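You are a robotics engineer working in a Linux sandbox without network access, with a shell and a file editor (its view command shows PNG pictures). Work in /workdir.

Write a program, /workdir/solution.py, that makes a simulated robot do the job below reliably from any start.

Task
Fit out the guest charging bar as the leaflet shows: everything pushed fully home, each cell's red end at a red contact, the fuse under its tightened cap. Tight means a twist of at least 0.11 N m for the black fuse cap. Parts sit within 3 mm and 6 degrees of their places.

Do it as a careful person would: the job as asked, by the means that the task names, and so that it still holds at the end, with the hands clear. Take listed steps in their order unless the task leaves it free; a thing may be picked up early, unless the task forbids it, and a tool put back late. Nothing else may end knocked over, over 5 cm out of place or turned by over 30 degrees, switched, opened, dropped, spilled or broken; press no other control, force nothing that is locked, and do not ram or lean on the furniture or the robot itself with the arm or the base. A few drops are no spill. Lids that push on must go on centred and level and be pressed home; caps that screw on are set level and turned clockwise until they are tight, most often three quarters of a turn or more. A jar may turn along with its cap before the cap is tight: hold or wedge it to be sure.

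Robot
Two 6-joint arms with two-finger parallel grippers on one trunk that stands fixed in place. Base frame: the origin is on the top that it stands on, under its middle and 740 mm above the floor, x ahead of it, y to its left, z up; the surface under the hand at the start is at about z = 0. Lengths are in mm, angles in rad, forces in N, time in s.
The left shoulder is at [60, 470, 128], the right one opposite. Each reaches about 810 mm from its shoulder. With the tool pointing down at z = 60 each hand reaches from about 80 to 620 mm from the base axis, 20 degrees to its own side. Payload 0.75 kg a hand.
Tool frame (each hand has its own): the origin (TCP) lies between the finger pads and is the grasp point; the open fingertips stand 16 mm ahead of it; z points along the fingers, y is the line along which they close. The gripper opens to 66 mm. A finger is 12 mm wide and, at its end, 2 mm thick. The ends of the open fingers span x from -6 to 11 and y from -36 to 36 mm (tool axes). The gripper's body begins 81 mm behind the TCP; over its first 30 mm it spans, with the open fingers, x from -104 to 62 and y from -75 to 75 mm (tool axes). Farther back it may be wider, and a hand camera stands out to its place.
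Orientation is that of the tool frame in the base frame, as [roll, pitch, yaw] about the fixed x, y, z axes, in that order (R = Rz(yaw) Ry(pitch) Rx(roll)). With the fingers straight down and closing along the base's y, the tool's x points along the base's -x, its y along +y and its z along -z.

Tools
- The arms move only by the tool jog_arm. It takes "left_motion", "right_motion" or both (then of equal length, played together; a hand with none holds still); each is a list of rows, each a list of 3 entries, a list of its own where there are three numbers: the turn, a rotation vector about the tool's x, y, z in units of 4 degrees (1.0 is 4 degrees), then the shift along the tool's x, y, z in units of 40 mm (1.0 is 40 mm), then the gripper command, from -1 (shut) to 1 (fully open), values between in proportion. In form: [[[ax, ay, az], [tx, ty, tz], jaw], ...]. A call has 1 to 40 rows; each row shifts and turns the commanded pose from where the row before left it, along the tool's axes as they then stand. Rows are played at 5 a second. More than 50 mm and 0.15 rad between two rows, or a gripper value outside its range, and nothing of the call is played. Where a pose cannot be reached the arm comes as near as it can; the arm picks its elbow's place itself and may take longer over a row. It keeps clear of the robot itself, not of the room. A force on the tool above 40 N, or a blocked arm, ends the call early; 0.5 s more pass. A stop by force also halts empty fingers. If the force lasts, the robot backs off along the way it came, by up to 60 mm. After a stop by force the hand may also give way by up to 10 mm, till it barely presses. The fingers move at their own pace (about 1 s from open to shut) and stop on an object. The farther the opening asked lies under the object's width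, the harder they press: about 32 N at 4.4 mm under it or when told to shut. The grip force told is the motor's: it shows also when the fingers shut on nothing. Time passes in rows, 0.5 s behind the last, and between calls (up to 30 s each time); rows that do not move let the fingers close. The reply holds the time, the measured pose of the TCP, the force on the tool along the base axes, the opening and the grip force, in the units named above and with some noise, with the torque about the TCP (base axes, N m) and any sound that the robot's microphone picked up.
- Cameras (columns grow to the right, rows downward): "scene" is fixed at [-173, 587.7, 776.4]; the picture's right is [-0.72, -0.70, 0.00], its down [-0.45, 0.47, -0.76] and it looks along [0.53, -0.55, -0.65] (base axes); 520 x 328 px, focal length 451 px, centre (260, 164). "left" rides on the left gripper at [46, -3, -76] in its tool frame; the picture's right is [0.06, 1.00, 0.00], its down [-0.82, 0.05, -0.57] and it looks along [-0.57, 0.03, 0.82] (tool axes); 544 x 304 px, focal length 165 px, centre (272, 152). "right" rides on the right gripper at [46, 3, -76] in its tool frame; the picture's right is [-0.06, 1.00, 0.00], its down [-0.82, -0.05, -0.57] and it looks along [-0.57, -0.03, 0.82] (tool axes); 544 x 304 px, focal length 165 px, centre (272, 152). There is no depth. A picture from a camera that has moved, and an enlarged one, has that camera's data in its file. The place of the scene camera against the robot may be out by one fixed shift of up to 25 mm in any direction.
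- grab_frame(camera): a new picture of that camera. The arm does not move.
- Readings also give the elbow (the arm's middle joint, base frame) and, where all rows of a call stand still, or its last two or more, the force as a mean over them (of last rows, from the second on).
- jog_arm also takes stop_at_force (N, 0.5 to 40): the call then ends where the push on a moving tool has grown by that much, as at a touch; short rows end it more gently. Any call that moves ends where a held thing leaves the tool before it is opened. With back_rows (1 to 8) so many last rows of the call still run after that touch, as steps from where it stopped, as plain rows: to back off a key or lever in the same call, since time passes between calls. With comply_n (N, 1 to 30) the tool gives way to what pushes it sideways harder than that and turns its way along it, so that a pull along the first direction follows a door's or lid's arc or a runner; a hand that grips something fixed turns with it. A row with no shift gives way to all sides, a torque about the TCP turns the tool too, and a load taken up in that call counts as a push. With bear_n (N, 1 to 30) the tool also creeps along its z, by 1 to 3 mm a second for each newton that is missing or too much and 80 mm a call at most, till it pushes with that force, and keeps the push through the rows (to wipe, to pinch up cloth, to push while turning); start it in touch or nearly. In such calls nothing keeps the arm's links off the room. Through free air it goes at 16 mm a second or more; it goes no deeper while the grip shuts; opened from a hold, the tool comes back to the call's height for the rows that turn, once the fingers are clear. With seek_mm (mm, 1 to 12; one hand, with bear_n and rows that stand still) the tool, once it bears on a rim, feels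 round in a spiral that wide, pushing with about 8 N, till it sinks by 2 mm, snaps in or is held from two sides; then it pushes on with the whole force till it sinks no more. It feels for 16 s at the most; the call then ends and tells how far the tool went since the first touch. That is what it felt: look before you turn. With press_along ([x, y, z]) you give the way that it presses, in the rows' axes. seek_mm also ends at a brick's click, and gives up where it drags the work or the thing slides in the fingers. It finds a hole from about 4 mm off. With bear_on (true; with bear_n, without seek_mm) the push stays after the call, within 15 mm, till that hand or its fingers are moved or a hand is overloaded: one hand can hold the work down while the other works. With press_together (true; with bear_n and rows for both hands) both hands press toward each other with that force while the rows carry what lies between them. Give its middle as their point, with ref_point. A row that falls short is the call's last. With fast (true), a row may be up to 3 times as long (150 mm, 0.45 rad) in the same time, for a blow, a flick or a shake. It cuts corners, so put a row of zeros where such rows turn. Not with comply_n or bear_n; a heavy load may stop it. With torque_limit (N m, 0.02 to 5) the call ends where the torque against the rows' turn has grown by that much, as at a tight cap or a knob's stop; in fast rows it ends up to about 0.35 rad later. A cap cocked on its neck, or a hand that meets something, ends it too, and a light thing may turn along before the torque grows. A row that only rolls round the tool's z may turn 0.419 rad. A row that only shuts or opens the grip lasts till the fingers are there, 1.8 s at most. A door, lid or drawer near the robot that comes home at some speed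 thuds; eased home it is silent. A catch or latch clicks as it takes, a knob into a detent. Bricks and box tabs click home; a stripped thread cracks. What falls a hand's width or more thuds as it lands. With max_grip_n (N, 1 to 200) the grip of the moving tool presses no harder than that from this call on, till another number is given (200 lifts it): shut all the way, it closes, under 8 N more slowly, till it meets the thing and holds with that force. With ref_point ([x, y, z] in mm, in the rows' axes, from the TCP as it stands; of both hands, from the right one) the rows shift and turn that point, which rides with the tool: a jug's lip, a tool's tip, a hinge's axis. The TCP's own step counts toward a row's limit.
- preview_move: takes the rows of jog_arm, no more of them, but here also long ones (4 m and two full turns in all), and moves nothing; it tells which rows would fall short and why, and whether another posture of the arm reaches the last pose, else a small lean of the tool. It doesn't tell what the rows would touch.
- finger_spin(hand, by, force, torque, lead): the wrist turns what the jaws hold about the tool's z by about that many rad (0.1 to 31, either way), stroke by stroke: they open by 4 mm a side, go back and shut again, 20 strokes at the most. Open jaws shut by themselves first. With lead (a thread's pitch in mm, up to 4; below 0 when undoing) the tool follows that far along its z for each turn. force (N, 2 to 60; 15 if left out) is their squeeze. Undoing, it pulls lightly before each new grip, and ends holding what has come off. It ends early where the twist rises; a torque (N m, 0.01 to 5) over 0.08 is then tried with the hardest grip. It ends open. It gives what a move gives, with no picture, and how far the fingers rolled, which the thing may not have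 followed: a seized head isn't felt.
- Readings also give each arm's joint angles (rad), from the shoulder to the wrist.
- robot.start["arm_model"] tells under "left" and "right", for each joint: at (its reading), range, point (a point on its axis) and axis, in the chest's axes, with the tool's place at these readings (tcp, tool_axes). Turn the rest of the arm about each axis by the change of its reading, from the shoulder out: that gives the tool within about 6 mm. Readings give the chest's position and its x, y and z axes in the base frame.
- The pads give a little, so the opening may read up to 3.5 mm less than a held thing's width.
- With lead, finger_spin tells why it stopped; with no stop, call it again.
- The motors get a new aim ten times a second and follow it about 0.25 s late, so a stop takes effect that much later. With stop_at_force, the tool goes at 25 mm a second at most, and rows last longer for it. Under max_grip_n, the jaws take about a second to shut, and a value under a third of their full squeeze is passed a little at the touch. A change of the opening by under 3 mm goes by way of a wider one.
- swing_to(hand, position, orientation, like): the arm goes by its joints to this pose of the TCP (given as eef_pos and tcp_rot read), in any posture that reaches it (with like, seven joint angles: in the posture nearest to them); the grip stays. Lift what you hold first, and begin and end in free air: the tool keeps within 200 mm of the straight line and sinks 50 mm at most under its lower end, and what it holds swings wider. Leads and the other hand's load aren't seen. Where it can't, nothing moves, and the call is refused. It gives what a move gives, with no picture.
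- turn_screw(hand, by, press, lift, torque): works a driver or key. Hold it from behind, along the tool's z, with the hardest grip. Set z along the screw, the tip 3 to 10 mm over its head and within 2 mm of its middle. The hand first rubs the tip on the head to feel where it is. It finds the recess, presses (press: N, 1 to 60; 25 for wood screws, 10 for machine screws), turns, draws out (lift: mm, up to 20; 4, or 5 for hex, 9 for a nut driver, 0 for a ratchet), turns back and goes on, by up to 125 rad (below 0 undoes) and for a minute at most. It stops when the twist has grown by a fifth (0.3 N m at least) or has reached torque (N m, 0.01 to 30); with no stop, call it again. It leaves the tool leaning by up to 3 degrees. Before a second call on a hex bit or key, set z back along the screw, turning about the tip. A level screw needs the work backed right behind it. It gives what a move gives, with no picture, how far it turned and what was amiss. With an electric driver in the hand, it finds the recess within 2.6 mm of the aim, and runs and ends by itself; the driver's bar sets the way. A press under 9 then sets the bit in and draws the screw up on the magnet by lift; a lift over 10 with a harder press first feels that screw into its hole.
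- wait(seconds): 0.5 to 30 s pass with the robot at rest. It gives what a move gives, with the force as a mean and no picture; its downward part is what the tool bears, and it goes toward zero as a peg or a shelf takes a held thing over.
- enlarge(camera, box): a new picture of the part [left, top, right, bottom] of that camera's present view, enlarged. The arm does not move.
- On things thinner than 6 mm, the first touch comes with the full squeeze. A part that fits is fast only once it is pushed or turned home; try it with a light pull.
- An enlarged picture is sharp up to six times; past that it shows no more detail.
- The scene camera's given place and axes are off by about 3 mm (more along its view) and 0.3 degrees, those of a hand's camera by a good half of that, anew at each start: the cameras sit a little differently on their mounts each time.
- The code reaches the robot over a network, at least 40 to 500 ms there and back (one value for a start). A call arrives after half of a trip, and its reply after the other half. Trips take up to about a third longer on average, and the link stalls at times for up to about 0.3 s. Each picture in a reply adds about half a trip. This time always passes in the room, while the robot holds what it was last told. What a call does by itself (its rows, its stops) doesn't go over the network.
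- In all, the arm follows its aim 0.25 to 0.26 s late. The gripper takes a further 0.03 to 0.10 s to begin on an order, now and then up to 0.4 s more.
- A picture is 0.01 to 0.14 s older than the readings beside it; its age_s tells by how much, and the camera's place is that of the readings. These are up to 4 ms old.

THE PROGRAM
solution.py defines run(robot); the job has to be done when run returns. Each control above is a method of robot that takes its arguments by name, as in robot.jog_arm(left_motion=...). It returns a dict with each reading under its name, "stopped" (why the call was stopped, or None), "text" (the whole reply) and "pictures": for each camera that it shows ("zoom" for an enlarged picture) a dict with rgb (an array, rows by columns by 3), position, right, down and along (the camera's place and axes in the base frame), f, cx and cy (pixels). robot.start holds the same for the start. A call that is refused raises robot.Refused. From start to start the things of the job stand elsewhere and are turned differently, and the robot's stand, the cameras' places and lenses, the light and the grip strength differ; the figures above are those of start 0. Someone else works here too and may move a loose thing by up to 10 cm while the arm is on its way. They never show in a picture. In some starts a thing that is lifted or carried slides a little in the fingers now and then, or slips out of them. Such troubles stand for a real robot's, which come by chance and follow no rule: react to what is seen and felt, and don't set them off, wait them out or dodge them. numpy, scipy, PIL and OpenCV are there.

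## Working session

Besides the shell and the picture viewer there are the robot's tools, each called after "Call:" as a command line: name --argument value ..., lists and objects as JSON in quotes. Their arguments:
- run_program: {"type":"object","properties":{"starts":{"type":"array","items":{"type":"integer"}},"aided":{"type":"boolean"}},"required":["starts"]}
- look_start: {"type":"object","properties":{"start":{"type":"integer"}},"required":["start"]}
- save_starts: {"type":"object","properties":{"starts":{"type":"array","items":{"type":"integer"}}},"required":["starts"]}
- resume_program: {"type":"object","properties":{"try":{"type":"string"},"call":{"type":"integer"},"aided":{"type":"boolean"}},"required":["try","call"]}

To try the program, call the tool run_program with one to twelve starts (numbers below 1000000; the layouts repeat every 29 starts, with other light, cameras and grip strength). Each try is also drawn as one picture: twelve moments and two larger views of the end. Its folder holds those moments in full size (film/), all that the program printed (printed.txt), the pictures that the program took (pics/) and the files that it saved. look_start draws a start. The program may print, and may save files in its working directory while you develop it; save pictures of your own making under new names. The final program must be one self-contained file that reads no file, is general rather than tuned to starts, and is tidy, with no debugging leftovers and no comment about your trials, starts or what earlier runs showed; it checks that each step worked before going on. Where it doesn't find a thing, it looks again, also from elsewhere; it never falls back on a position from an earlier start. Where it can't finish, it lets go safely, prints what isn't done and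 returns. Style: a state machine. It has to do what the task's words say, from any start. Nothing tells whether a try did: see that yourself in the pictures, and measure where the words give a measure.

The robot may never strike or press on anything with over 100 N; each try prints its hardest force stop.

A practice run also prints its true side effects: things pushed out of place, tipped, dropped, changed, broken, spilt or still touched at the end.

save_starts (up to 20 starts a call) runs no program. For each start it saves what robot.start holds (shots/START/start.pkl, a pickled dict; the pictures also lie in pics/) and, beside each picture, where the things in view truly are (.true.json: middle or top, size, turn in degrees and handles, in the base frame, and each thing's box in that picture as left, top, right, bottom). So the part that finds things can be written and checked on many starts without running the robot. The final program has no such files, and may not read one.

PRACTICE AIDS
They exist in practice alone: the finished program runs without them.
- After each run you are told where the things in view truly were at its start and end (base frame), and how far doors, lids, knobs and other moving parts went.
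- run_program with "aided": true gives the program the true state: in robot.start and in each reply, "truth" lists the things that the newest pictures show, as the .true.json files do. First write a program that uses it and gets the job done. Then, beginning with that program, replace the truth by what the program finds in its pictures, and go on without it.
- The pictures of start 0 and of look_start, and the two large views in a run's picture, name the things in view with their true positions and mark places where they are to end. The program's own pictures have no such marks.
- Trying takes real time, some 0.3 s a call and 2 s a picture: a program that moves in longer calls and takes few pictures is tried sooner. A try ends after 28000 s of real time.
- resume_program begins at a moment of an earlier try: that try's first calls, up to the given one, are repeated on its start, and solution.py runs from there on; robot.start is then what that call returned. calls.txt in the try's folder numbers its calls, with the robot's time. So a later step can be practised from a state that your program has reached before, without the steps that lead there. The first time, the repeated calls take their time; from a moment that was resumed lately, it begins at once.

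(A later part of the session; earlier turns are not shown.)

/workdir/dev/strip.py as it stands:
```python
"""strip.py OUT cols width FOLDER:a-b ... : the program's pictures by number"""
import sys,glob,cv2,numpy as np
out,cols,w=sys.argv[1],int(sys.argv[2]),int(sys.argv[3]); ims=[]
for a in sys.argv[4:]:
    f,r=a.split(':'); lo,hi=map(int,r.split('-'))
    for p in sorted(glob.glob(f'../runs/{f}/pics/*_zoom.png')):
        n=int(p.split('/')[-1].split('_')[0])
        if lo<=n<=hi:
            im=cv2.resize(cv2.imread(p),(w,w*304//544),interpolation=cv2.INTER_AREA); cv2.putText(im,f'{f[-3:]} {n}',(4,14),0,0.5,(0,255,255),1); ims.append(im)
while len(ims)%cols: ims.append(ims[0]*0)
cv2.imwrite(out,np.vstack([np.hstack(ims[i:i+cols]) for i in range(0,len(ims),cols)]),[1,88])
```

```bash
cd /workdir/dev; cat src/40_arm.py; cat src/25_things.py
```

```text
# ---------------------------------------------------------------- the arms
# Joint angles are waist, shoulder, elbow, forearm roll, wrist and hand roll, signed alike on both sides.

UPPER_ARM, FOREARM, HAND = np.array([59.55, 0, 300.0]), 300.0, 199.65
JOINT_AXES = (EZ, EY, EY, EZ, EY, EZ)
LINKS = (0 * EZ, 0 * EZ, UPPER_ARM, FOREARM * EZ, 0 * EZ, 0 * EZ)
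LOWEST = np.array([-2.9, -1.6, 0.4, -2.9, 0.3, -2.9])
HIGHEST = np.array([2.9, 1.17, 2.75, 2.9, 2.12, 2.9])
FRICTION = np.array([0.14, 0.45, 0.33, 0.14, 0.18, 0.14]) * DEG
FRICTION_BY_REACH = np.array([0, 0.0011, 0, 0, 0, 0]) * DEG
DROOP_BY_REACH = np.array([0, 0.0035, 0, 0, 0, 0]) * DEG
SPRINGS = np.array([43, 265, 227, 78, 37, 10.4]) * 1000
DOWN = np.diag([-1.0, 1.0, -1.0])
OPEN = 66.0


def joint_frames(shoulder, joints):
    frames = [pose(shoulder)]
    for angle, axis, link in zip(joints, JOINT_AXES, LINKS):
        frames.append(frames[-1] @ pose(link, turn(axis * angle)))
    return frames[1:]


def forward(shoulder, joints):
    return joint_frames(shoulder, joints)[-1] @ pose(HAND * EZ)


def jacobian(shoulder, joints):
    frames = joint_frames(shoulder, joints)
    axes = np.array([frame[:3, :3] @ axis for frame, axis in zip(frames, JOINT_AXES)])
    levers = apply(frames[-1], HAND * EZ) - np.array([frame[:3, 3] for frame in frames])
    return np.hstack([np.cross(axes, levers), axes]).T


def inverse(shoulder, tools):
    """The joint angles for one pose or many; out of reach the elbow is straight, which is past LOWEST."""
    wrist = tools[..., :3, 3] - HAND * tools[..., :3, 2] - shoulder
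    upper, crank, span = norm(UPPER_ARM), np.arctan2(UPPER_ARM[0], UPPER_ARM[2]), norm(wrist)
    bend = np.arccos(np.clip((span ** 2 - upper ** 2 - FOREARM ** 2) / (2 * upper * FOREARM), -1, 1))
    waist = np.arctan2(wrist[..., 1], wrist[..., 0])
    lean = np.arctan2(norm(wrist[..., :2]), wrist[..., 2]) - np.arctan2(FOREARM * np.sin(bend), upper + FOREARM * np.cos(bend))
    rest = Rotation.from_euler("ZY", np.stack([waist, lean + bend], -1)).inv().as_matrix() @ tools[..., :3, :3]
    return np.stack([waist, lean - crank, bend + crank, np.arctan2(rest[..., 1, 2], rest[..., 0, 2]),
                     np.arccos(np.clip(rest[..., 2, 2], -1, 1)), np.arctan2(rest[..., 2, 1], -rest[..., 2, 0])], -1)


def leeway(joints):
    """How far the joints stay from their limits; negative for a pose out of reach."""
    return np.minimum(joints - LOWEST, HIGHEST - joints).min(-1)


def camera_of(picture):
    return pose(picture["position"], axes_from(picture["along"], picture["down"]))


class Arm:
    """One arm. Poses are true poses of the tool, except those called read or commanded."""

    def __init__(self, robot, side):
        self.robot, self.side, self.sign = robot, side, 1 if side == "left" else -1
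        start = self.reply = robot.start
        self.shoulder = np.add(start["chest position"], start["arm_model"][side]["point"][1])
        self.read = self.commanded = self.read_pose()
        self.lens = start["pictures"][side]
        self.mount = self.told_mount = inv(self.read) @ camera_of(self.lens)
        self.offsets, self.stand, self.sag = np.zeros(6), np.zeros(3), np.zeros(6)
        self.white = np.array([215.0, 205.0, 180.0])
        self.jaw, self.heard = 1.0, ""

    def read_pose(self):
        turned = Rotation.from_euler("xyz", self.reply[self.side + "_tcp_rot"])
        return pose(self.reply[self.side + "_eef_pos"], turned.as_matrix())

    @property
    def joints(self):
        return inverse(self.shoulder, self.read)

    @property
    def tool(self):
        return self.tool_at(self.joints)

    @property
    def opening(self):
        return self.reply[self.side + "_gripper_width"]

    def tool_at(self, joints):
        return forward(self.shoulder + self.stand, joints + self.offsets)

    def joints_for(self, tools):
        return inverse(self.shoulder + self.stand, tools) - self.offsets

    def call(self, control, **arguments):
        self.reply = getattr(self.robot, control)(**arguments)
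        self.read = self.read_pose()
        self.heard += str(self.reply.get("heard") or "")
        return self.reply

    def forget_command(self):
        self.commanded, self.sag = self.read, np.zeros(6)

    def play(self, commands, **options):
        """Command these poses in turn. Returns why the robot stopped early, if it did."""
        rows = []
        for command in commands:
            start, whole = self.commanded, gap(command, self.commanded)
            count = int(max(norm(whole[:3]) / 48, norm(whole[3:]) / 0.145)) + 1
            for k in range(count):
                step = inv(self.commanded) @ nudged(start, whole * (k + 1) / count)
                rows.append([(rotvec_of(step) / (4 * DEG)).round(5).tolist(), (step[:3, 3] / 40).round(5).tolist(), self.jaw])
                self.commanded = self.commanded @ step
            self.commanded = command
        for first in range(0, len(rows), 40):
            stopped = self.call("jog_arm", **{self.side + "_motion": rows[first:first + 40]}, **options)["stopped"]
            if stopped:
                self.forget_command()
                return stopped
        return None

    def swing(self, route, pace=36.0):
        """Go through these joint angles in free air."""
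        joints, commands = inverse(self.shoulder, self.commanded), []
        for goal in np.array(route) + self.sag:
            trial = [forward(self.shoulder, q) for q in np.linspace(joints, goal, 9)]
            steps = np.array([gap(b, a) for a, b in zip(trial, trial[1:])])
            count = int(8 * max(norm(steps[:, :3]).max() / pace, norm(steps[:, 3:]).max() / 0.135)) + 1
            commands += [forward(self.shoulder, q) for q in np.linspace(joints, goal, count + 1)[1:]]
            joints = goal
        stopped = self.play(commands + commands[-1:])
        if np.abs(self.joints - joints).max() > 3.5 * DEG:
            self.forget_command()
        return stopped

    def glide(self, goal, pace=8.0, push=None, rest=1, **options):
        """Go straight to a pose, each joint's command leading by what its friction takes up.

        A push (force, point) is built up on the way by bending the joints' springs."""
        start, whole = self.tool, gap(goal, self.tool)
        count = int(max(norm(whole[:3]), 300 * norm(whole[3:])) / pace) + 2
        shares = np.sin(np.linspace(0, np.pi / 2, count + 1))
        path = self.joints_for(np.array([nudged(start, whole * share) for share in shares]))
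        reach = norm(goal[:2, 3] - self.shoulder[:2])
        ways = np.clip(np.diff(path, axis=0) / np.diff(shares)[:, None] / (0.05 * DEG), -1, 1)
        commands = path[1:] + self.sag - DROOP_BY_REACH * (reach - 290) + ways * (FRICTION + FRICTION_BY_REACH * reach)
        if push is not None:
            force, point = push
            wrench = np.r_[force, np.cross(point - goal[:3, 3], force)]
            commands += shares[1:, None] * (wrench @ jacobian(self.shoulder, path[-1] + self.offsets)) / SPRINGS
        commands = [forward(self.shoulder, joints) for joints in commands]
        stopped = self.play(commands + commands[-1:] * rest, **options)
        if push is None and not stopped:
            self.learn_sag(path[-1], np.where(np.abs(path[-1] - path[0]) > 0.6 * DEG, 0.8, 0.45))
        return stopped

    def learn_sag(self, wanted, gains):
        """Add to the commands what the joints fall short, as far as it shows at the tool."""
        effect = jacobian(self.shoulder, wanted) * np.repeat([1, 120], 3)[:, None]
        weight = effect.T @ effect
        short = np.linalg.solve(weight + 90 ** 2 * np.eye(6), weight @ (wanted - self.joints))
        self.sag += np.clip(gains * short, -DEG, DEG)

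    def miss(self, goal, point):
        """By how much a point that rides with the tool, given where it is at the goal, falls short of that."""
        return point - apply(self.tool @ inv(goal), point)

    def settle(self, goal, point, tolerance, tries=4):
        """Glide to a pose till a point that rides with the tool is there within the tolerance, sideways."""
        for _ in range(tries):
            if self.glide(goal):
                return False
            if norm(self.miss(goal, point) * (1, 1, 0.4)) < tolerance:
                return True
        return False

    def roll(self, angle, **options):
        """Turn the hand about its own axis."""
        count = int(abs(angle) / 0.14) + 1
        return self.play([self.commanded @ spin(angle * k / count) for k in [*range(1, count + 1), count]], **options)

    @property
    def bearing(self):
        """The force with which the tool is read to press down, in N."""
        return self.reply[self.side + "_force"][2]

    @property
    def twist(self):
        """The torque against the hand's clockwise roll, in N m."""
        return -float(self.read[:3, 2] @ self.reply[self.side + "_ft_torque"])

    def set_jaw(self, opening, **options):
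        self.jaw = float(np.clip(2 * opening / OPEN - 1, -1, 1))
        return self.play([self.commanded] * 2, **options)

    def view_from(self, tool, opening=None, picture=None):
        covers = fingers(inv(self.mount), self.opening if opening is None else opening)
        return View(picture or self.lens, tool @ self.mount, self.white, covers)

    def photograph(self, points):
        """An enlarged picture that takes in these points, as far as the camera sees them."""
        whole = self.view_from(self.tool)
        pixels = np.clip(whole.project(points)[0], 0, whole.size)
        half = whole.size / 2 * np.clip((np.ptp(pixels, axis=0) / whole.size).max(), 1 / 6, 1)
        middle = np.clip((pixels.min(0) + pixels.max(0)) / 2, half, whole.size - half)
        frame = np.rint(np.r_[middle - half, middle + half]).astype(int).tolist()
        reply = self.robot.enlarge(camera=self.side, box=frame)
        picture = reply["pictures"]["zoom"]
        picture["n"] = D.n  #D
        self.read = camera_of(picture) @ inv(self.told_mount)
        self.heard += str(reply.get("heard") or "")
        return self.view_from(self.tool, picture=picture)


# ---------------------------------------------------------------- the things
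# A part's frame has its origin where it is seated, z up and x along the line of its pins.

PLATE_TOP, PITCH, HOLDER_Y, HOLDER_TOP = 40.0, 88.0, -240.0, 47.2
BLOCK_TOP = 24.0
ALONG_X, ALONG_Y = turn(EY * 90 * DEG), turn(EX * 90 * DEG)

FINGER = Shape([
    Solid(np.vstack([rectangle(11.5, 2, 16, 2.75, 1), [[20, 4.5, -38], [20, 19, -38]], rectangle(45, 16.5, -55, -2.5, 14.75)])),
    Solid(np.array([[x, y, z] for y in (4.5, 23)
                    for x, z in ((19, -39), (27, -44), (31, -53), (24, -62), (24, -81), (-25, -81), (-25, -55))]))])
FINGER_MIRRORED = Shape([Solid(solid.points * (1, -1, 1)) for solid in FINGER.solids])


def fingers(tool, opening):
    """The two fingers as (shape, pose)."""
    return [(FINGER, tool @ pose(EY * opening / 2)), (FINGER_MIRRORED, tool @ pose(-EY * opening / 2))]


def bar_shape():
    """The bar, from the table under its middle socket, with y away from the fuse holder."""
    sockets = PITCH * np.arange(-2, 3)
    solids = [Solid(box(83.6, (y - 41.65, y + 41.65), (PLATE_TOP - 3.6, PLATE_TOP), 1.8), "white", 1.0, LIGHT_INSIDE)
              for y in sockets]
    solids += [Solid(box(90, (-277, 222), (0, PLATE_TOP - 4)), weight=0),
               Solid(lathe([(7.3, PLATE_TOP - 4), (7.3, HOLDER_TOP - 0.1)], y=HOLDER_Y), weight=0),
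               Solid(box(24, (-299, 244), (0, 7)), weight=0), Solid(box((45, 75), (-266, -246), (0, 22)), weight=0)]
    marks = [Mark(circle(24.66, PLATE_TOP, y=y, count=72), (EZ,), DARK_LINE, 1.5) for y in sockets]
    marks += [Mark(circle(2.65, PLATE_TOP, y=y + pin), (EZ,), DARK_INSIDE, 2.0) for y in sockets for pin in (-9.5, 9.5)]
    return Shape(solids, marks + [Mark(circle(7.55, HOLDER_TOP, y=HOLDER_Y), (EZ,), LIGHT_INSIDE, 2.0)])


def round_pins():
    return [Solid(lathe([(2, 0), (2, -17), (1.4, -18.5), (0.3, -19)], x=x, count=12), weight=0.5) for x in (-9.5, 9.5)]


def usb_plug():
    return [Solid(box(12, 4.5, (-9, 0)))]


def usb_charger_shape(colour):
    port = Mark(rectangle(14.1, 6.4, 40), (EZ,), LIGHT_LINE, 2.0) if colour == "black" \
        else Mark(rectangle(13.3, 5.7, 40), (EZ,), DARK_INSIDE, 2.0)
    return Shape([Solid(box(38, 26, (0, 40), 4), colour)] + round_pins(), [port])


def adaptor_shape():
    slots = [Mark(rectangle(3.4, 8.5, 28, x=x), (EZ,), LIGHT_LINE, 1.5) for x in (-6.35, 6.35)]
    return Shape([Solid(box(38, 36, (0, 28), 4), "red")] + round_pins(), slots)


def flat_pin_shape():
    pins = [Solid(box((x - 0.75, x + 0.75), 6.3, (-16, 0)), weight=0.5) for x in (-6.35, 6.35)]
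    return Shape([Solid(box(28, 28, (0, 30), 4), "blue")] + pins, [Mark(rectangle(12.2, 5, 30), (EZ,), DARK_INSIDE, 2.0)])


def blank_shape():
    return Shape([Solid(lathe([(18, 0), (18, 2.5)]), "green"), Solid(box(26, 5, (0.5, 19), 2), "green")] + round_pins(),
                 [rim(18, 2.5, weight=0.4)])


def cell_charger_shape():
    solids = [Solid(box(62, 50, (0, 24), 3.2), "grey")] + round_pins()
    for y in (-12.5, 12.5):
        solids += [Solid(box((26.3, 29.1), (y - 6, y + 6), (24, 37.6)), "red", 1.5),
                   Solid(box((-29.1, -26.3), (y - 6, y + 6), (24, 37.6)), weight=0.5)]
        for xs in ((14.3, 20.2), (-20.2, -14.3)):
            solids += [Solid(box(xs, (y + near, y + far), (24, top)), "black", 0.7, DARK_INSIDE)
                       for near, far, top in ((7.65, 10.1, 33), (-10.1, -7.65, 33), (-10.1, 10.1, 26))]
    return Shape(solids)


def night_light_shape():
    bulb = lathe([(7, 20), (12.6, 27.6), (14, 36), (9.8, 45.7), (3.9, 49.6), (0.2, 50)])
    return Shape([Solid(bulb, "yellow"), Solid(box(20, 12, (0, 20), 2), "white")] + usb_plug())


def fan_shape():
    marks = [rim(21, 6 * side, side, 0.5, ALONG_Y) for side in (-1, 1)]
    marks += [Mark(circle(18.8, 6 * side) @ ALONG_Y.T, (ALONG_Y @ EZ * side,), STEP, 0.4) for side in (-1, 1)]
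    for mark in marks:
        mark.points = mark.points + 49.2 * EZ
    head = lathe([(21, -6), (21, 6)]) @ ALONG_Y.T + 49.2 * EZ
    return Shape([Solid(head, "teal"), Solid(box(20, 12, (0, 29.7), 2), "teal")] + usb_plug(), marks)


def cell_shape():
    """A cell from its middle, with z toward the red end."""
    return Shape([Solid(lathe([(7, -24.9), (7.18, -24.7), (7.18, 14.2)]), "purple"),
                  Solid(lathe([(7.18, 14.2), (7.18, 23.85), (7, 24.05)]), "red"), Solid(lathe([(3.1, 24), (3.1, 25.25)]), weight=0)],
                 [Mark(circle(5.75, -25.25), (-EZ,), STEP, 1.5), Mark(circle(3.1, 25.25), (EZ,))])


def cap_shape():
    return Shape([Solid(lathe([(11.85, 0), (11.85, 22)]), "black"), Solid(lathe([(11.5, 22), (11, 26)]), "black")],
                 [rim(11, 26, weight=0.3), Mark(circle(8, 0), (-EZ,), DARK_INSIDE)])


def fuse_shape():
    bands = [Mark(circle(3.15, z), (circle(1, 0),)) for z in (6.3, 25.7)]
    return Shape([Solid(lathe([(3.1, 0), (3.1, 32)]))], [rim(3.1, 32, weight=0.5), rim(3.1, 0, -1, 0.5)] + bands)


def leaflet_shape():
    face = np.array([(-97, 210, 1), (-97, -210, 1), (53, -210, 265), (53, 210, 265)], float)
    outward = unit(np.cross(face[1] - face[0], face[2] - face[1]))
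    return Shape([Solid(np.vstack([face - 0.3 * outward, [(97, 210, 0), (97, -210, 0)]]), weight=0)],
                 [Mark(face, (outward,), LIGHT_INSIDE)])


def block_shape():
    """The block in which parts are kept, with the cradles for the cells."""
    cradles = [Solid(box((x + 7.65 * side, x + 10.4 * side), (y - 3, y + 3), (BLOCK_TOP, 35)), weight=0)
               for x, y, side in itertools.product((12, 50), (-162.3, -127.7), (-1, 1))]
    return Shape([Solid(box(136, 450, (3, BLOCK_TOP)), "wood"), Solid(box(136, 450, (0, 3)), weight=0)] + cradles)


BAR, BLOCK, LEAFLET = bar_shape(), block_shape(), leaflet_shape()
TRUNK = Shape([Solid(lathe([(radius, 0), (radius, top)], count=8)) for radius, top in ((56, 45), (45, 95), (28, 600))])
```

```bash
cd /workdir/dev; grep -n "Fitting" -A12 src/60_scene.py | head -60; ls -d /workdir/*/ | head; ls -d /workdir/*/02[78]* | head -30
```

```text
50:class Fitting:
51-    """How a part goes into its seat."""
52-    depth: float        # how far past their first meeting it is surely in
53-    slant: float        # how far the hand may lean, in degrees
54-    forces: tuple       # the pushes that are tried, in N
55-    snaps: bool = True
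56-    last: float = 18.0  # the hardest push after the snap
57-
58-
59:PLUG, USB, CLIP = Fitting(3.5, 81, (8, 16, 23, 29)), Fitting(2.2, 81, (8, 13, 18), last=14), Fitting(3.5, 31, (5, 10, 14))
60:DROP, SCREW = Fitting(3.5, 81, (4,), snaps=False), Fitting(2.0, 1, (4,), snaps=False)
61-
62-
63-@dataclass(eq=False)
64-class Part:
65-    """A part, its seat on its host or on the bar, and what is known of it so far."""
66-    name: str
67-    shape: Shape
68-    folds: int                  # how often it looks alike in a turn about its z; 0 is always
69-    patch: tuple                # the colour and size by which it is spotted
70-    grips: list
71-    rests: list                 # the ways up, in its own axes, in which it can be set on the table
72-    slot: np.ndarray            # its pose in the block when it is kept there
--
77:    fitting: Fitting = PLUG
78-    best_tilt: float = 0.0      # the grip's tilt that shows the camera best how it meets its seat
79-    least_support: float = 0.3  # what a close look must show of its edges
80-    frame: np.ndarray = None
81-    seated: bool = False
82-    setbacks: int = 0
83-    stopovers: int = 0
84-    doubts: int = 0             # how often it was seen not quite home
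85-    sounds: str = ""            # what was heard as it was seated
86-    failures: list = field(default_factory=list)    # poses of the tool at which a grip did not serve
87-    ruled_out: list = field(default_factory=list)   # places where a close look did not show it
88-
89-    def __post_init__(self):
/workdir/dev/
/workdir/pics/
/workdir/runs/
/workdir/shots/
/workdir/start0/
/workdir/runs/027_start213
/workdir/runs/027_start215
/workdir/runs/027_start216
/workdir/runs/027_start226
/workdir/runs/027_start227
/workdir/runs/027_start228
/workdir/runs/027_start231
/workdir/runs/027_start232
/workdir/runs/027_start237
/workdir/runs/027_start239
/workdir/runs/027_start254
/workdir/runs/027_start255
/workdir/runs/028_start234
/workdir/runs/028_start236
/workdir/runs/028_start240
/workdir/runs/028_start244
/workdir/runs/028_start245
/workdir/runs/028_start256
/workdir/runs/028_start260
/workdir/runs/028_start266
/workdir/runs/028_start268
/workdir/runs/028_start284
/workdir/runs/028_start285
/workdir/runs/028_start295
```

```bash
cd /workdir/runs; grep -h -i "stop" 028_*/log.txt | head -20; for f in 027_* 028_*; do grep -H -i "hardest" $f/printed.txt 2>/dev/null; done | head -30; ls 028_start234
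```

```text
[123 335s] STOPPED stopped in row 31 (right hand): the torque grew by the amount asked; the commanded pose is now the measured one
[151 329s] STOPPED stopped in row 30 (right hand): the torque grew by the amount asked; the commanded pose is now the measured one
[125 310s] STOPPED stopped in row 30 (right hand): the torque grew by the amount asked; the commanded pose is now the measured one
[131 319s] STOPPED stopped in row 32 (right hand): the torque grew by the amount asked; the commanded pose is now the measured one
[169 384s] STOPPED stopped in row 4 (right hand): the force on the tool passed its limit at 47 N (the readings are from after the stop); the commanded pose is now the measured one
[141 330s] STOPPED stopped in row 31 (right hand): the torque grew by the amount asked; the commanded pose is now the measured one
[132 316s] STOPPED stopped in row 35 (right hand): the torque grew by the amount asked; the commanded pose is now the measured one
[190 431s] STOPPED stopped in row 9 (right hand): the held thing left the tool; the commanded pose is now the measured one
[125 302s] STOPPED stopped in row 34 (right hand): the torque grew by the amount asked; the commanded pose is now the measured one
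[144 321s] STOPPED stopped in row 33 (right hand): the torque grew by the amount asked; the commanded pose is now the measured one
[506 984s] STOPPED stopped in row 4 (left hand): the force on the tool passed its limit at 44 N (the readings are from after the stop); the commanded pose is now the measured one
[520 1009s] STOPPED stopped in row 3 (left hand): the force on the tool passed its limit at 44 N (the readings are from after the stop); the commanded pose is now the measured one
[147 374s] STOPPED stopped in row 33 (right hand): the torque grew by the amount asked; the commanded pose is now the measured one
[137 310s] STOPPED stopped in row 33 (right hand): the torque grew by the amount asked; the commanded pose is now the measured one
[198 417s] STOPPED stopped in row 4 (right hand): the force on the tool passed its limit at 47 N (the readings are from after the stop); the commanded pose is now the measured one
[123 277s] STOPPED stopped in row 30 (right hand): the torque grew by the amount asked; the commanded pose is now the measured one
[145 310s] STOPPED stopped in row 33 (right hand): the torque grew by the amount asked; the commanded pose is now the measured one
[475 851s] STOPPED stopped in row 3 (left hand): the force on the tool passed its limit at 46 N (the readings are from after the stop); the commanded pose is now the measured one
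[489 874s] STOPPED stopped in row 3 (left hand): the force on the tool passed its limit at 42 N (the readings are from after the stop); the commanded pose is now the measured one
calls.txt
film
film.png
log.txt
pics
printed.txt
rec.pkl
solution.py
```

```bash
cd /workdir/runs; for f in 027_* 028_*; do if grep -q "passed its limit" $f/log.txt; then echo "== $f"; grep -B7 -A3 "passed its limit" $f/log.txt | cut -c1-170; fi; done | head -170
```

```text
== 027_start226
[198 430s] base [ 0.16 -0.25 0.04] total [ 2.4 -2.8 1.1 0.1 -0.1 -0.1] 0.83 122.40
[198 430s] offset [ 2.46 -1.21 27.02] [-0.2 0.1 -0.1]
[202 436s] peck [0. 0.] [-0.61 -0.98 21.16] [-0.22 1.94 11.47] IN [0.1, 2.4, 4.0]
[202 436s] == PRESS green blanking plug cpu 53
[203 438s] press 8 [0.2 2.62 3.05] [1.2 0. 0.1] [2.7, 0.6, 12.8]
[204 439s] HEARD snap
[204 439s] press 16 [-0.44 3.07 -3.29] [1.6 0.9 0.5] [-1.1, 1.6, 22.3]
[205 441s] STOPPED stopped in row 4 (right hand): the force on the tool passed its limit at 44 N (the readings are from after the stop); the commanded pose is now the mea
[205 441s] press 18.00 [-0.49 3.83 -3.84] [1.8 1.1 1.1] [-1.7, -1.9, 0.8]
[206 442s] eased [-0.65 4.01 -4.02] [-8.5, -8.2, 34.8]
[206 442s] == RELEASE green blanking plug cpu 53
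== 027_start232
[363 727s] base [ 0.34 -0.27 0.08] total [1.9 1.2 0.2 0. 0. 0.1] 0.97 57.60
[363 727s] offset [-3.44 -3.42 33.56] [-1.3 -0.8 -0.5]
[367 733s] peck [0. 0.] [ 0.26 -0.7 21.54] [-0.17 0.96 11.8 ] IN [-0.3, 0.6, 4.2]
[367 733s] == PRESS black USB charger cpu 92
[368 735s] press 8 [-0.21 0.89 5.94] [-0.8 0. 0.4] [4.9, -10.2, 11.9]
[369 736s] press 16 [-0.52 1.04 3.87] [-1.1 0.1 0.2] [7.6, -13.2, 19.0]
[370 738s] press 23 [-1.15 1.19 3.31] [-1.5 0.5 0.3] [12.8, -20.7, 24.7]
[371 739s] STOPPED stopped in row 4 (left hand): the force on the tool passed its limit at 40 N (the readings are from after the stop); the commanded pose is now the meas
[371 739s] press 29 [-1.73 1.02 2.96] [-1.9 0.9 0.4] [-2.6, -0.2, -4.0]
[372 740s] eased [-1.63 1.42 2.96] [13.3, -28.4, 14.6]
[373 740s] in hand [ 0.1 -0.2 -0.1 1.1 0.2 0.8] 0.72 200.80
== 027_start237
[437 835s] == PLAN yellow night light cpu 99
[437 835s] leg left w 28 tilt 60.00 tool [352.4 201.2 23.5 163.7 -24.8 -84.8] goal [280.9 242.2 80. 0. 0. 90.2] True
[437 835s] == APPROACH yellow night light cpu 100
[440 846s] near [-0.4 0.9 -1. 0.5 0.6 0.1] 0.72 0.70 161.00 0.98
[442 848s] near [-0.1 -0.4 -0.4 0.2 0.1 -0. ] 0.71 0.73 160.29 0.98
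[442 848s] == GRIP yellow night light cpu 100
[443 850s] miss 18 [ 0.44 0.83 -0.68] [1.4, 0.7, 4.1]
[445 853s] STOPPED stopped in row 4 (left hand): the force on the tool passed its limit at 44 N (the readings are from after the stop); the commanded pose is now the meas
[445 853s] miss 0 [ -3.28 -3.53 -11.18] [-3.5, 1.4, 3.5]
[445 853s] SETBACK the fingers met something
[445 853s] == RECOVER yellow night light cpu 100
--
[450 860s] == PLAN yellow night light cpu 104
[450 860s] leg left w 28 tilt 60.00 tool [351.8 201.6 22.7 164.2 -24.4 -84.5] goal [280.9 242.2 80. 0. 0. -89.8] True
[450 860s] == APPROACH yellow night light cpu 104
[453 869s] near [ 0.2 0.3 -0.1 0.1 0.1 -0.1] 0.73 0.70 161.83 1.00
[455 872s] near [-0.2 -0.6 -0.4 0.3 -0. -0.1] 0.72 0.72 161.03 0.98
[455 872s] == GRIP yellow night light cpu 105
[456 874s] miss 18 [-0.07 -0.64 -0.52] [-0.1, 2.0, 4.8]
[458 876s] STOPPED stopped in row 4 (left hand): the force on the tool passed its limit at 49 N (the readings are from after the stop); the commanded pose is now the meas
[458 876s] miss 0 [ -3.69 -4.68 -10.9 ] [-2.5, 1.9, 4.3]
[458 876s] SETBACK the fingers met something
[458 876s] == RECOVER yellow night light cpu 105
--
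[463 883s] == PLAN yellow night light cpu 109
[463 883s] leg left w 28 tilt -60.00 tool [ 352.4 196.8 24.8 -164.4 24.3 95.5] goal [280.9 242.2 80. 0. 0. -89.8] True
[463 883s] == APPROACH yellow night light cpu 109
[466 894s] near [ 0.1 -0.8 1.5 -0. 0.1 -0.1] 0.69 0.65 136.24 0.96
[468 896s] near [-0.3 -1.6 -1.5 -0.3 0.7 0.3] 0.67 0.62 131.78 0.96
[468 896s] == GRIP yellow night light cpu 109
[469 898s] miss 18 [ 1.22 -0.02 0.6 ] [0.2, 1.9, 4.4]
[471 901s] STOPPED stopped in row 4 (left hand): the force on the tool passed its limit at 46 N (the readings are from after the stop); the commanded pose is now the meas
[471 901s] miss 0 [-2.99 -3.41 -9.96] [-3.4, 1.7, 4.3]
[471 901s] SETBACK the fingers met something
[471 901s] == RECOVER yellow night light cpu 109
== 028_start244
[162 373s] base [ 0.32 -0.23 0.11] total [-0.8 -2.5 -0.1 -0.2 0.2 -0. ] 0.79 148.80
[162 373s] offset [-0.47 -0.08 24.77] [ 0.2 -0.2 0.2]
[166 380s] peck [0. 0.] [ 0.93 -0.02 21.02] [ 1.05 -0.1 11.61] IN [3.2, 5.1, 8.5]
[166 380s] == PRESS green blanking plug cpu 51
[167 381s] press 8 [1.24 0.42 3.66] [ 1. -0.3 0.8] [0.4, 2.0, 17.9]
[168 383s] HEARD snap
[168 383s] press 16 [ 1.12 0.74 -1.41] [1.4 0.7 1.4] [4.6, -0.9, 26.9]
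[169 384s] STOPPED stopped in row 4 (right hand): the force on the tool passed its limit at 47 N (the readings are from after the stop); the commanded pose is now the mea
[169 384s] press 18.00 [ 1.06 1.18 -3.32] [1.2 1.1 2.3] [-0.1, 0.3, -0.4]
[170 386s] eased [ 0.95 1.14 -3.39] [-2.9, -6.8, 33.7]
[170 386s] == RELEASE green blanking plug cpu 51
== 028_start266
[498 968s] == PLAN yellow night light cpu 113
[498 968s] leg left w 28 tilt 60.00 tool [351.8 201.7 22.9 163.7 -24.6 -84.6] goal [281. 242.5 80. 0. 0. -89.9] True
[498 968s] == APPROACH yellow night light cpu 113
[501 977s] near [-0. 0.6 -0.1 0.3 0.2 0. ] 0.69 0.69 161.82 1.00
[503 979s] near [-0.3 -0.2 -0.5 0.4 0. -0.1] 0.69 0.70 162.00 0.98
[503 979s] == GRIP yellow night light cpu 114
[504 981s] miss 18 [-0.91 0.51 -0.19] [-0.5, 1.6, 3.9]
[506 984s] STOPPED stopped in row 4 (left hand): the force on the tool passed its limit at 44 N (the readings are from after the stop); the commanded pose is now the meas
[506 984s] miss 0 [-3.78 -3.59 -9.81] [-2.0, 3.0, 5.8]
[506 984s] SETBACK the fingers met something
[506 984s] == RECOVER yellow night light cpu 114
--
[511 991s] == PLAN yellow night light cpu 117
[511 991s] leg left w 28 tilt 60.00 tool [351.7 202.2 22.9 164.3 -24.4 -84.6] goal [281. 242.5 80. 0. 0. 90.1] True
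[511 991s] == APPROACH yellow night light cpu 118
[514 1000s] near [ 0.1 0.4 0.3 0.1 0.2 -0.1] 0.71 0.65 162.40 0.98
[516 1003s] near [-0.3 -0.4 -0.4 0.3 0.1 -0.1] 0.70 0.68 161.40 0.98
[516 1003s] == GRIP yellow night light cpu 118
[517 1005s] miss 18 [-0.3 -0.07 -1.73] [2.9, 0.2, 5.2]
[520 1009s] STOPPED stopped in row 3 (left hand): the force on the tool passed its limit at 44 N (the readings are from after the stop); the commanded pose is now the mea
[520 1009s] miss 0 [-3.38 -3.46 -8.6 ] [-2.3, 1.2, 5.4]
[520 1009s] SETBACK the fingers met something
[520 1009s] == RECOVER yellow night light cpu 118
== 028_start284
[191 405s] base [-0.32 -0.1 0.32] total [ 2.5 -0.6 3. 0.3 -0.4 -0. ] 0.69 356.80
[191 405s] offset [ 0.79 -0.23 26.09] [-0. -0.1 0.2]
[195 413s] peck [-0.97 0. ] [-0.23 -0.58 21.35] [-1.6 -0.33 12.34] IN [-1.4, -6.1, 11.0]
[195 413s] == PRESS green blanking plug cpu 57
[196 414s] press 8 [-2.13 0.01 2.78] [0.4 1.2 0.3] [2.5, -1.5, 14.3]
[197 416s] HEARD snap
[197 416s] press 16 [-2.25 -0.02 -3.44] [0.3 2.7 0.7] [1.4, 0.4, 29.1]
[198 417s] STOPPED stopped in row 4 (right hand): the force on the tool passed its limit at 47 N (the readings are from after the stop); the commanded pose is now the mea
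[198 417s] press 18.00 [-2.69 0.21 -5.56] [0.1 3.6 1.1] [-1.7, -0.6, 2.0]
[199 418s] eased [-3.09 0.26 -5.68] [-1.6, -5.0, 38.7]
[199 418s] == RELEASE green blanking plug cpu 57
== 028_start295
[466 833s] == PLAN yellow night light cpu 109
[466 833s] leg left w 28 tilt 60.00 tool [354.1 201.6 22.4 164.4 -24.8 -84.9] goal [281.5 242. 80. 0. 0. 90.1] True
[466 833s] == APPROACH yellow night light cpu 109
[469 844s] near [-1.5 -0.4 0.6 0.3 0.8 0.1] 0.73 0.75 161.06 1.00
[471 846s] near [-0. -0.4 -0.5 0.3 0.1 -0. ] 0.71 0.73 160.66 0.98
[471 846s] == GRIP yellow night light cpu 109
[472 847s] miss 18 [ 0.46 0.83 -0.03] [0.0, 1.1, 4.6]
[475 851s] STOPPED stopped in row 3 (left hand): the force on the tool passed its limit at 46 N (the readings are from after the stop); the commanded pose is now the meas
[475 851s] miss 0 [-3.82 -3.03 -9.54] [-2.7, 1.2, 4.2]
[475 851s] SETBACK the fingers met something
[475 851s] == RECOVER yellow night light cpu 109
--
[480 858s] == PLAN yellow night light cpu 114
[480 858s] leg left w 28 tilt 60.00 tool [352.5 201.1 22.8 164.5 -24.7 -84.6] goal [281.5 242. 80. 0. 0. 90.1] True
[480 858s] == APPROACH yellow night light cpu 114
[483 867s] near [-0. 0.1 0.3 -0. 0.4 -0. ] 0.73 0.71 161.06 1.00
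[485 869s] near [-0.2 -0.4 -0.2 0.1 0.2 -0. ] 0.72 0.72 160.52 0.98
[485 869s] == GRIP yellow night light cpu 114
[486 870s] miss 18 [ 0.27 0.74 -0.19] [1.9, 2.2, 4.7]
[489 874s] STOPPED stopped in row 3 (left hand): the force on the tool passed its limit at 42 N (the readings are from after the stop); the commanded pose is now the meas
[489 874s] miss 0 [-3.05 -3.91 -8.15] [-3.5, 1.2, 4.7]
[489 874s] SETBACK the fingers met something
[489 874s] == RECOVER yellow night light cpu 114
```

```bash
cd /workdir/dev; cat t_one.py; cat t_met.py; grep -n "yellow night light" -A3 ../runs/028_start295/log.txt | grep "leg"; ls ../runs/028_start295/pics | tail -40
```

```text
from t_plan import *
s=sys.argv[1]
for n in sys.argv[2:]:
    J=job_at(s,int(n)); J.part.setbacks=0; J.part.failures=[]; p=J.part; t=time.time()
    try: st=J.plan()
    except Setback as e: print(n,e); continue
    if st is State.LOCATE: print('aside',J.part.name); continue
    L=J.leg; T=p.frame@L.grip.tool
    print(n,ps(p.frame),'w',L.grip.width,'tilt',round(L.grip.tilt/DEG),'cost',round(L.grip.cost,1),'room',room_cost(T,L.grip.width,J.scene.things(p),4),'goal',ps(L.goal),L.seats,round(time.time()-t,1))
"""room that the planner expected for each grip, against whether the fingers met something"""
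from dv import *
import re
for d in sys.argv[1:]:
    s=d.split('/')[-1]; log=open(d+'/log.txt').read().split('\n'); L=puts(s); import rec; st=rec.load(d)[0][2]
    for i,l in enumerate(log):
        m=re.match(r'\[(\d+) .*leg (\w+) w (\S+) tilt (\S+) tool \[(.*?)\]',l)
        if not m: continue
        n=int(m[1]); nxt=next((x for x in log[i+1:] if 'SETBACK' in x or '== CARRY' in x or '== PRESS' in x),'')
        r=Fake(); r.start=st; J=Job(r); x=[x for x in L if x[1]=='state' and x[0]<=n][-1]; restore(J,x[4]); p=J.scene.parts[x[3]]
        v=np.array(m[5].split(),float); T=pose(v[:3],Rotation.from_euler('xyz',v[3:]*DEG).as_matrix()); th=J.scene.things(p,TRUNK)
        c,op=room_cost(T,float(m[3]),th,4.0)
        if c>1.3 or 'met' in nxt:
            P=apply(T,np.vstack([both_fingers(FINGER_POINTS,op)]+[both_fingers(FINGER_TIP,op)-k*EZ for k in range(1,40)]))
            names={BAR:'bar',BLOCK:'block',**{q.shape:q.name[:5] for q in J.scene.parts}}
            w=sorted((round(clearance(P+[0,0,0],[t],30) if clearance(P,[t],30)<P[:,2].min() else 99,1),names.get(t[0],'clut')) for t in th)[:2]
            print(s[:3],s[9:],n,p.name[:6],m[3],round(float(m[4])),'cost %.1f op %.0f'%(c,op),w,'MET' if 'met' in nxt else 'close' if 'close' in nxt else '', J.scene.block[:2,3].round(1) if 'met' in nxt else '')
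478-[466 833s] leg left w 28 tilt 60.00 tool [354.1 201.6 22.4 164.4 -24.8 -84.9] goal [281.5 242. 80. 0. 0. 90.1] True
492-[480 858s] leg left w 28 tilt 60.00 tool [352.5 201.1 22.8 164.5 -24.7 -84.6] goal [281.5 242. 80. 0. 0. 90.1] True
506-[494 881s] leg left w 12 tilt 80.00 tool [352.4 172.3 24.4 165.8 -5.3 -89.9] goal [281.5 242. 80. 0. 0. -89.9] True
518_zoom.json
518_zoom.png
520_zoom.json
520_zoom.png
527_zoom.json
527_zoom.png
529_zoom.json
529_zoom.png
532_zoom.json
532_zoom.png
534_zoom.json
534_zoom.png
541_zoom.json
541_zoom.png
543_zoom.json
543_zoom.png
547_zoom.json
547_zoom.png
549_zoom.json
549_zoom.png
557_zoom.json
557_zoom.png
559_zoom.json
559_zoom.png
565_zoom.json
565_zoom.png
571_zoom.json
571_zoom.png
575_zoom.json
575_zoom.png
580_zoom.json
580_zoom.png
586_zoom.json
586_zoom.png
588_zoom.json
588_zoom.png
590_zoom.json
590_zoom.png
593_zoom.json
593_zoom.png
```

```bash
cd /workdir/dev; python3 t_met.py ../runs/027_* ../runs/028_* 2>&1 | cut -c1-190; python3 strip.py /tmp/m.jpg 3 600 028_start295:464-501
```

```text
027 226 608 yellow 59 48 cost 1.4 op 66 [(99, 'bar'), (99, 'black')]  
027 227 376 teal m 12 20 cost 0.0 op 28 [(8.4, 'block'), (19.6, 'yello')] MET [379.2 -38.9]
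027 231 145 green  26 -50 cost 3.6 op 32 [(-0.3, 'bar'), (99, 'black')] MET [422.3 -89.1]
027 231 159 green  26 -80 cost 2.5 op 32 [(0.8, 'bar'), (6.6, 'block')]  
027 237 437 yellow 28 60 cost 2.5 op 34 [(0.8, 'block'), (1.7, 'bar')] MET [444.3  38.8]
027 237 450 yellow 28 60 cost 2.9 op 34 [(0.3, 'block'), (0.9, 'bar')] MET [444.3  38.8]
027 237 463 yellow 28 -60 cost 1.9 op 34 [(1.5, 'bar'), (1.5, 'block')] MET [444.3  38.8]
027 239 444 yellow 59 48 cost 1.6 op 66 [(1.7, 'block'), (99, 'bar')]  
027 255 149 green  26 -50 cost 1.4 op 42 [(1.0, 'bar'), (10.4, 'yello')]  
028 234 166 silver 50 0 cost 1.8 op 56 [(99, 'bar'), (99, 'black')]  
028 234 197 purple 50.50 -180 cost 2.9 op 66 [(-0.4, 'block'), (0.8, 'clut')]  
028 245 47 fuse 6.30 10 cost 2.5 op 22 [(-0.1, 'block'), (22.1, 'purpl')]  
028 245 54 fuse 6.30 10 cost 2.1 op 22 [(0.3, 'block'), (18.9, 'purpl')]  
028 245 411 teal m 12 20 cost 0.0 op 28 [(7.3, 'block'), (30, 'bar')] MET [432.9 -85. ]
028 260 142 green  26 -71 cost 2.6 op 32 [(0.6, 'bar'), (11.7, 'block')]  
028 266 454 teal m 12 20 cost 0.0 op 28 [(7.0, 'block'), (99, 'bar')] MET [444.2  39.2]
028 266 498 yellow 28 60 cost 3.0 op 34 [(0.2, 'block'), (1.2, 'bar')] MET [444.2  39.2]
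028 266 511 yellow 28 60 cost 2.6 op 34 [(0.6, 'block'), (1.0, 'bar')] MET [444.2  39.2]
028 284 154 green  26 -50 cost 1.4 op 42 [(1.1, 'bar'), (10.3, 'yello')] MET [379.  -39.2]
028 284 481 yellow 59 0 cost 1.6 op 66 [(1.6, 'block'), (2.0, 'bar')]  
028 295 466 yellow 28 60 cost 3.1 op 34 [(0.1, 'block'), (2.2, 'bar')] MET [444.7  39.1]
028 295 480 yellow 28 60 cost 2.7 op 34 [(0.6, 'block'), (0.8, 'bar')] MET [444.7  39.1]
```

View /tmp/m.jpg

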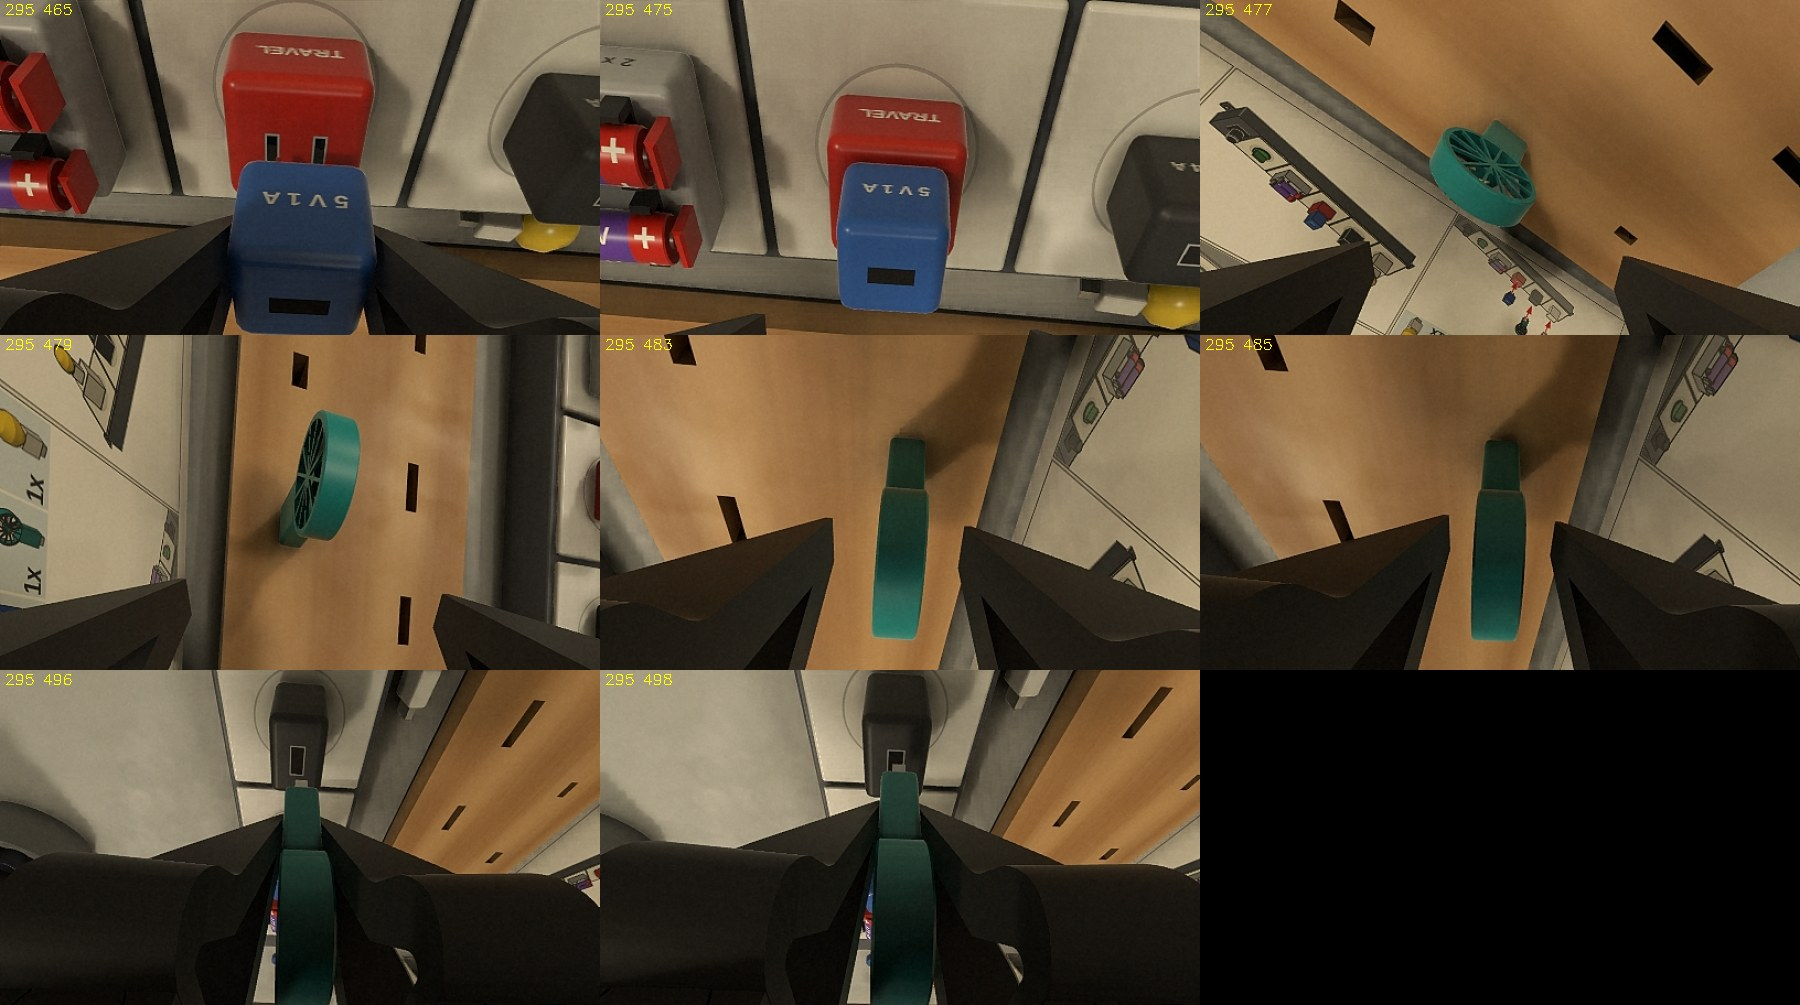

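```bash
cd /workdir/dev; python3 strip.py /tmp/m.jpg 3 600 028_start295:510-550; grep -n "def light_grips\|def bulb\|rounded" -A14 src/60_scene.py | head -90
```

```text
16:    rounded: bool = False   # whether the part can twist between the pads
17-
18-    def variants(self):
19-        """The grip itself, and shifted or turned so little that the pads still hold."""
20-        pads = pose((PAD_X, 0, 12))
21-        for roll, yaw, shift in itertools.product((0, 9, -9, 18, -18), (0, 10, -10), (0, 2.5, -2.5)):
22-            change = pose(shift * EX, turn(np.array([roll, 0, yaw]) * DEG))
23-            yield Grip(self.tool @ pads @ change @ inv(pads), self.width + (abs(roll) > 10),
24-                       self.cost + (roll / 10) ** 2 + (yaw / 10) ** 2 + abs(shift) / 4)
25-
26-    @property
27-    def tilt(self):
28-        """The fingers' angle to the part's z; positive with the camera on the side of the pins."""
29-        return np.arctan2(-self.tool[2, 0], -self.tool[2, 2])
30-
--
33:                 seats=True, rounded=False):
34-    """Grips that close square to the part's z on a point at that height, with the fingertips reaching somewhat beyond it."""
35-    grips = []
36-    for bearing, side, tilt in itertools.product(bearings, (1, -1), tilts):
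37-        closing = turn(EZ * bearing * DEG) @ EX * side
38-        axes = axes_from(turn(-closing * tilt * DEG) @ -EZ, closing)
39:        grips.append(Grip(pose((*aside, height), axes) @ pose((-pad, 0, beyond - 16)), width, cost, seats, rounded))
40-    return grips
41-
42-
43-def grips_lengthwise(low, high, beyond, cost=2.0, bearings=range(0, 360, 15)):
44-    """Grips that close along the part's z, to get it out of a narrow place."""
45-    return [Grip(pose((low + high) / 2 * EZ, axes_from(turn(EZ * bearing * DEG) @ EX, side * EZ)) @ pose((-PAD_X, 0, beyond - 16)),
46-                 high - low, cost) for bearing in bearings for side in (1, -1)]
47-
48-
49-@dataclass(eq=False)
50-class Fitting:
51-    """How a part goes into its seat."""
52-    depth: float        # how far past their first meeting it is surely in
53-    slant: float        # how far the hand may lean, in degrees
--
181:    grips = box_grips(20, 12, (10,), 3) + grips_across(range(0, 180, 30), 28, 35.5, 5, 0.8, rounded=True) + grips_lengthwise(-9, 50, 4)
182-    light = Part("yellow night light", night_light_shape(), 2, ("yellow", 26), grips, [unit((0, 1, 0.26))], slot(38, 155), pose(40 * EZ),
183-                 9, 0.6, white, USB, 30 * DEG)
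184-    return [fuse, cap, blank, silver, *cells, red, black, white, blue, fan, light]
185-
186-
187-# ---------------------------------------------------------------- the room
188-
189-def edge_points(corners, spacing):
190-    """Points along a closed polygon."""
191-    return np.vstack([np.linspace(a, b, int(norm(b - a) / spacing) + 2)[:-1] for a, b in zip(corners, np.roll(corners, -1, 0))])
192-
193-
194-def finger_points():
195-    sections = [(16, -3, 8.5, 0, 2), (-38, -20, 20, 4.5, 19), (-55, -25, 31, 4.5, 23), (-81, -25, 25, 4.5, 23)]
```

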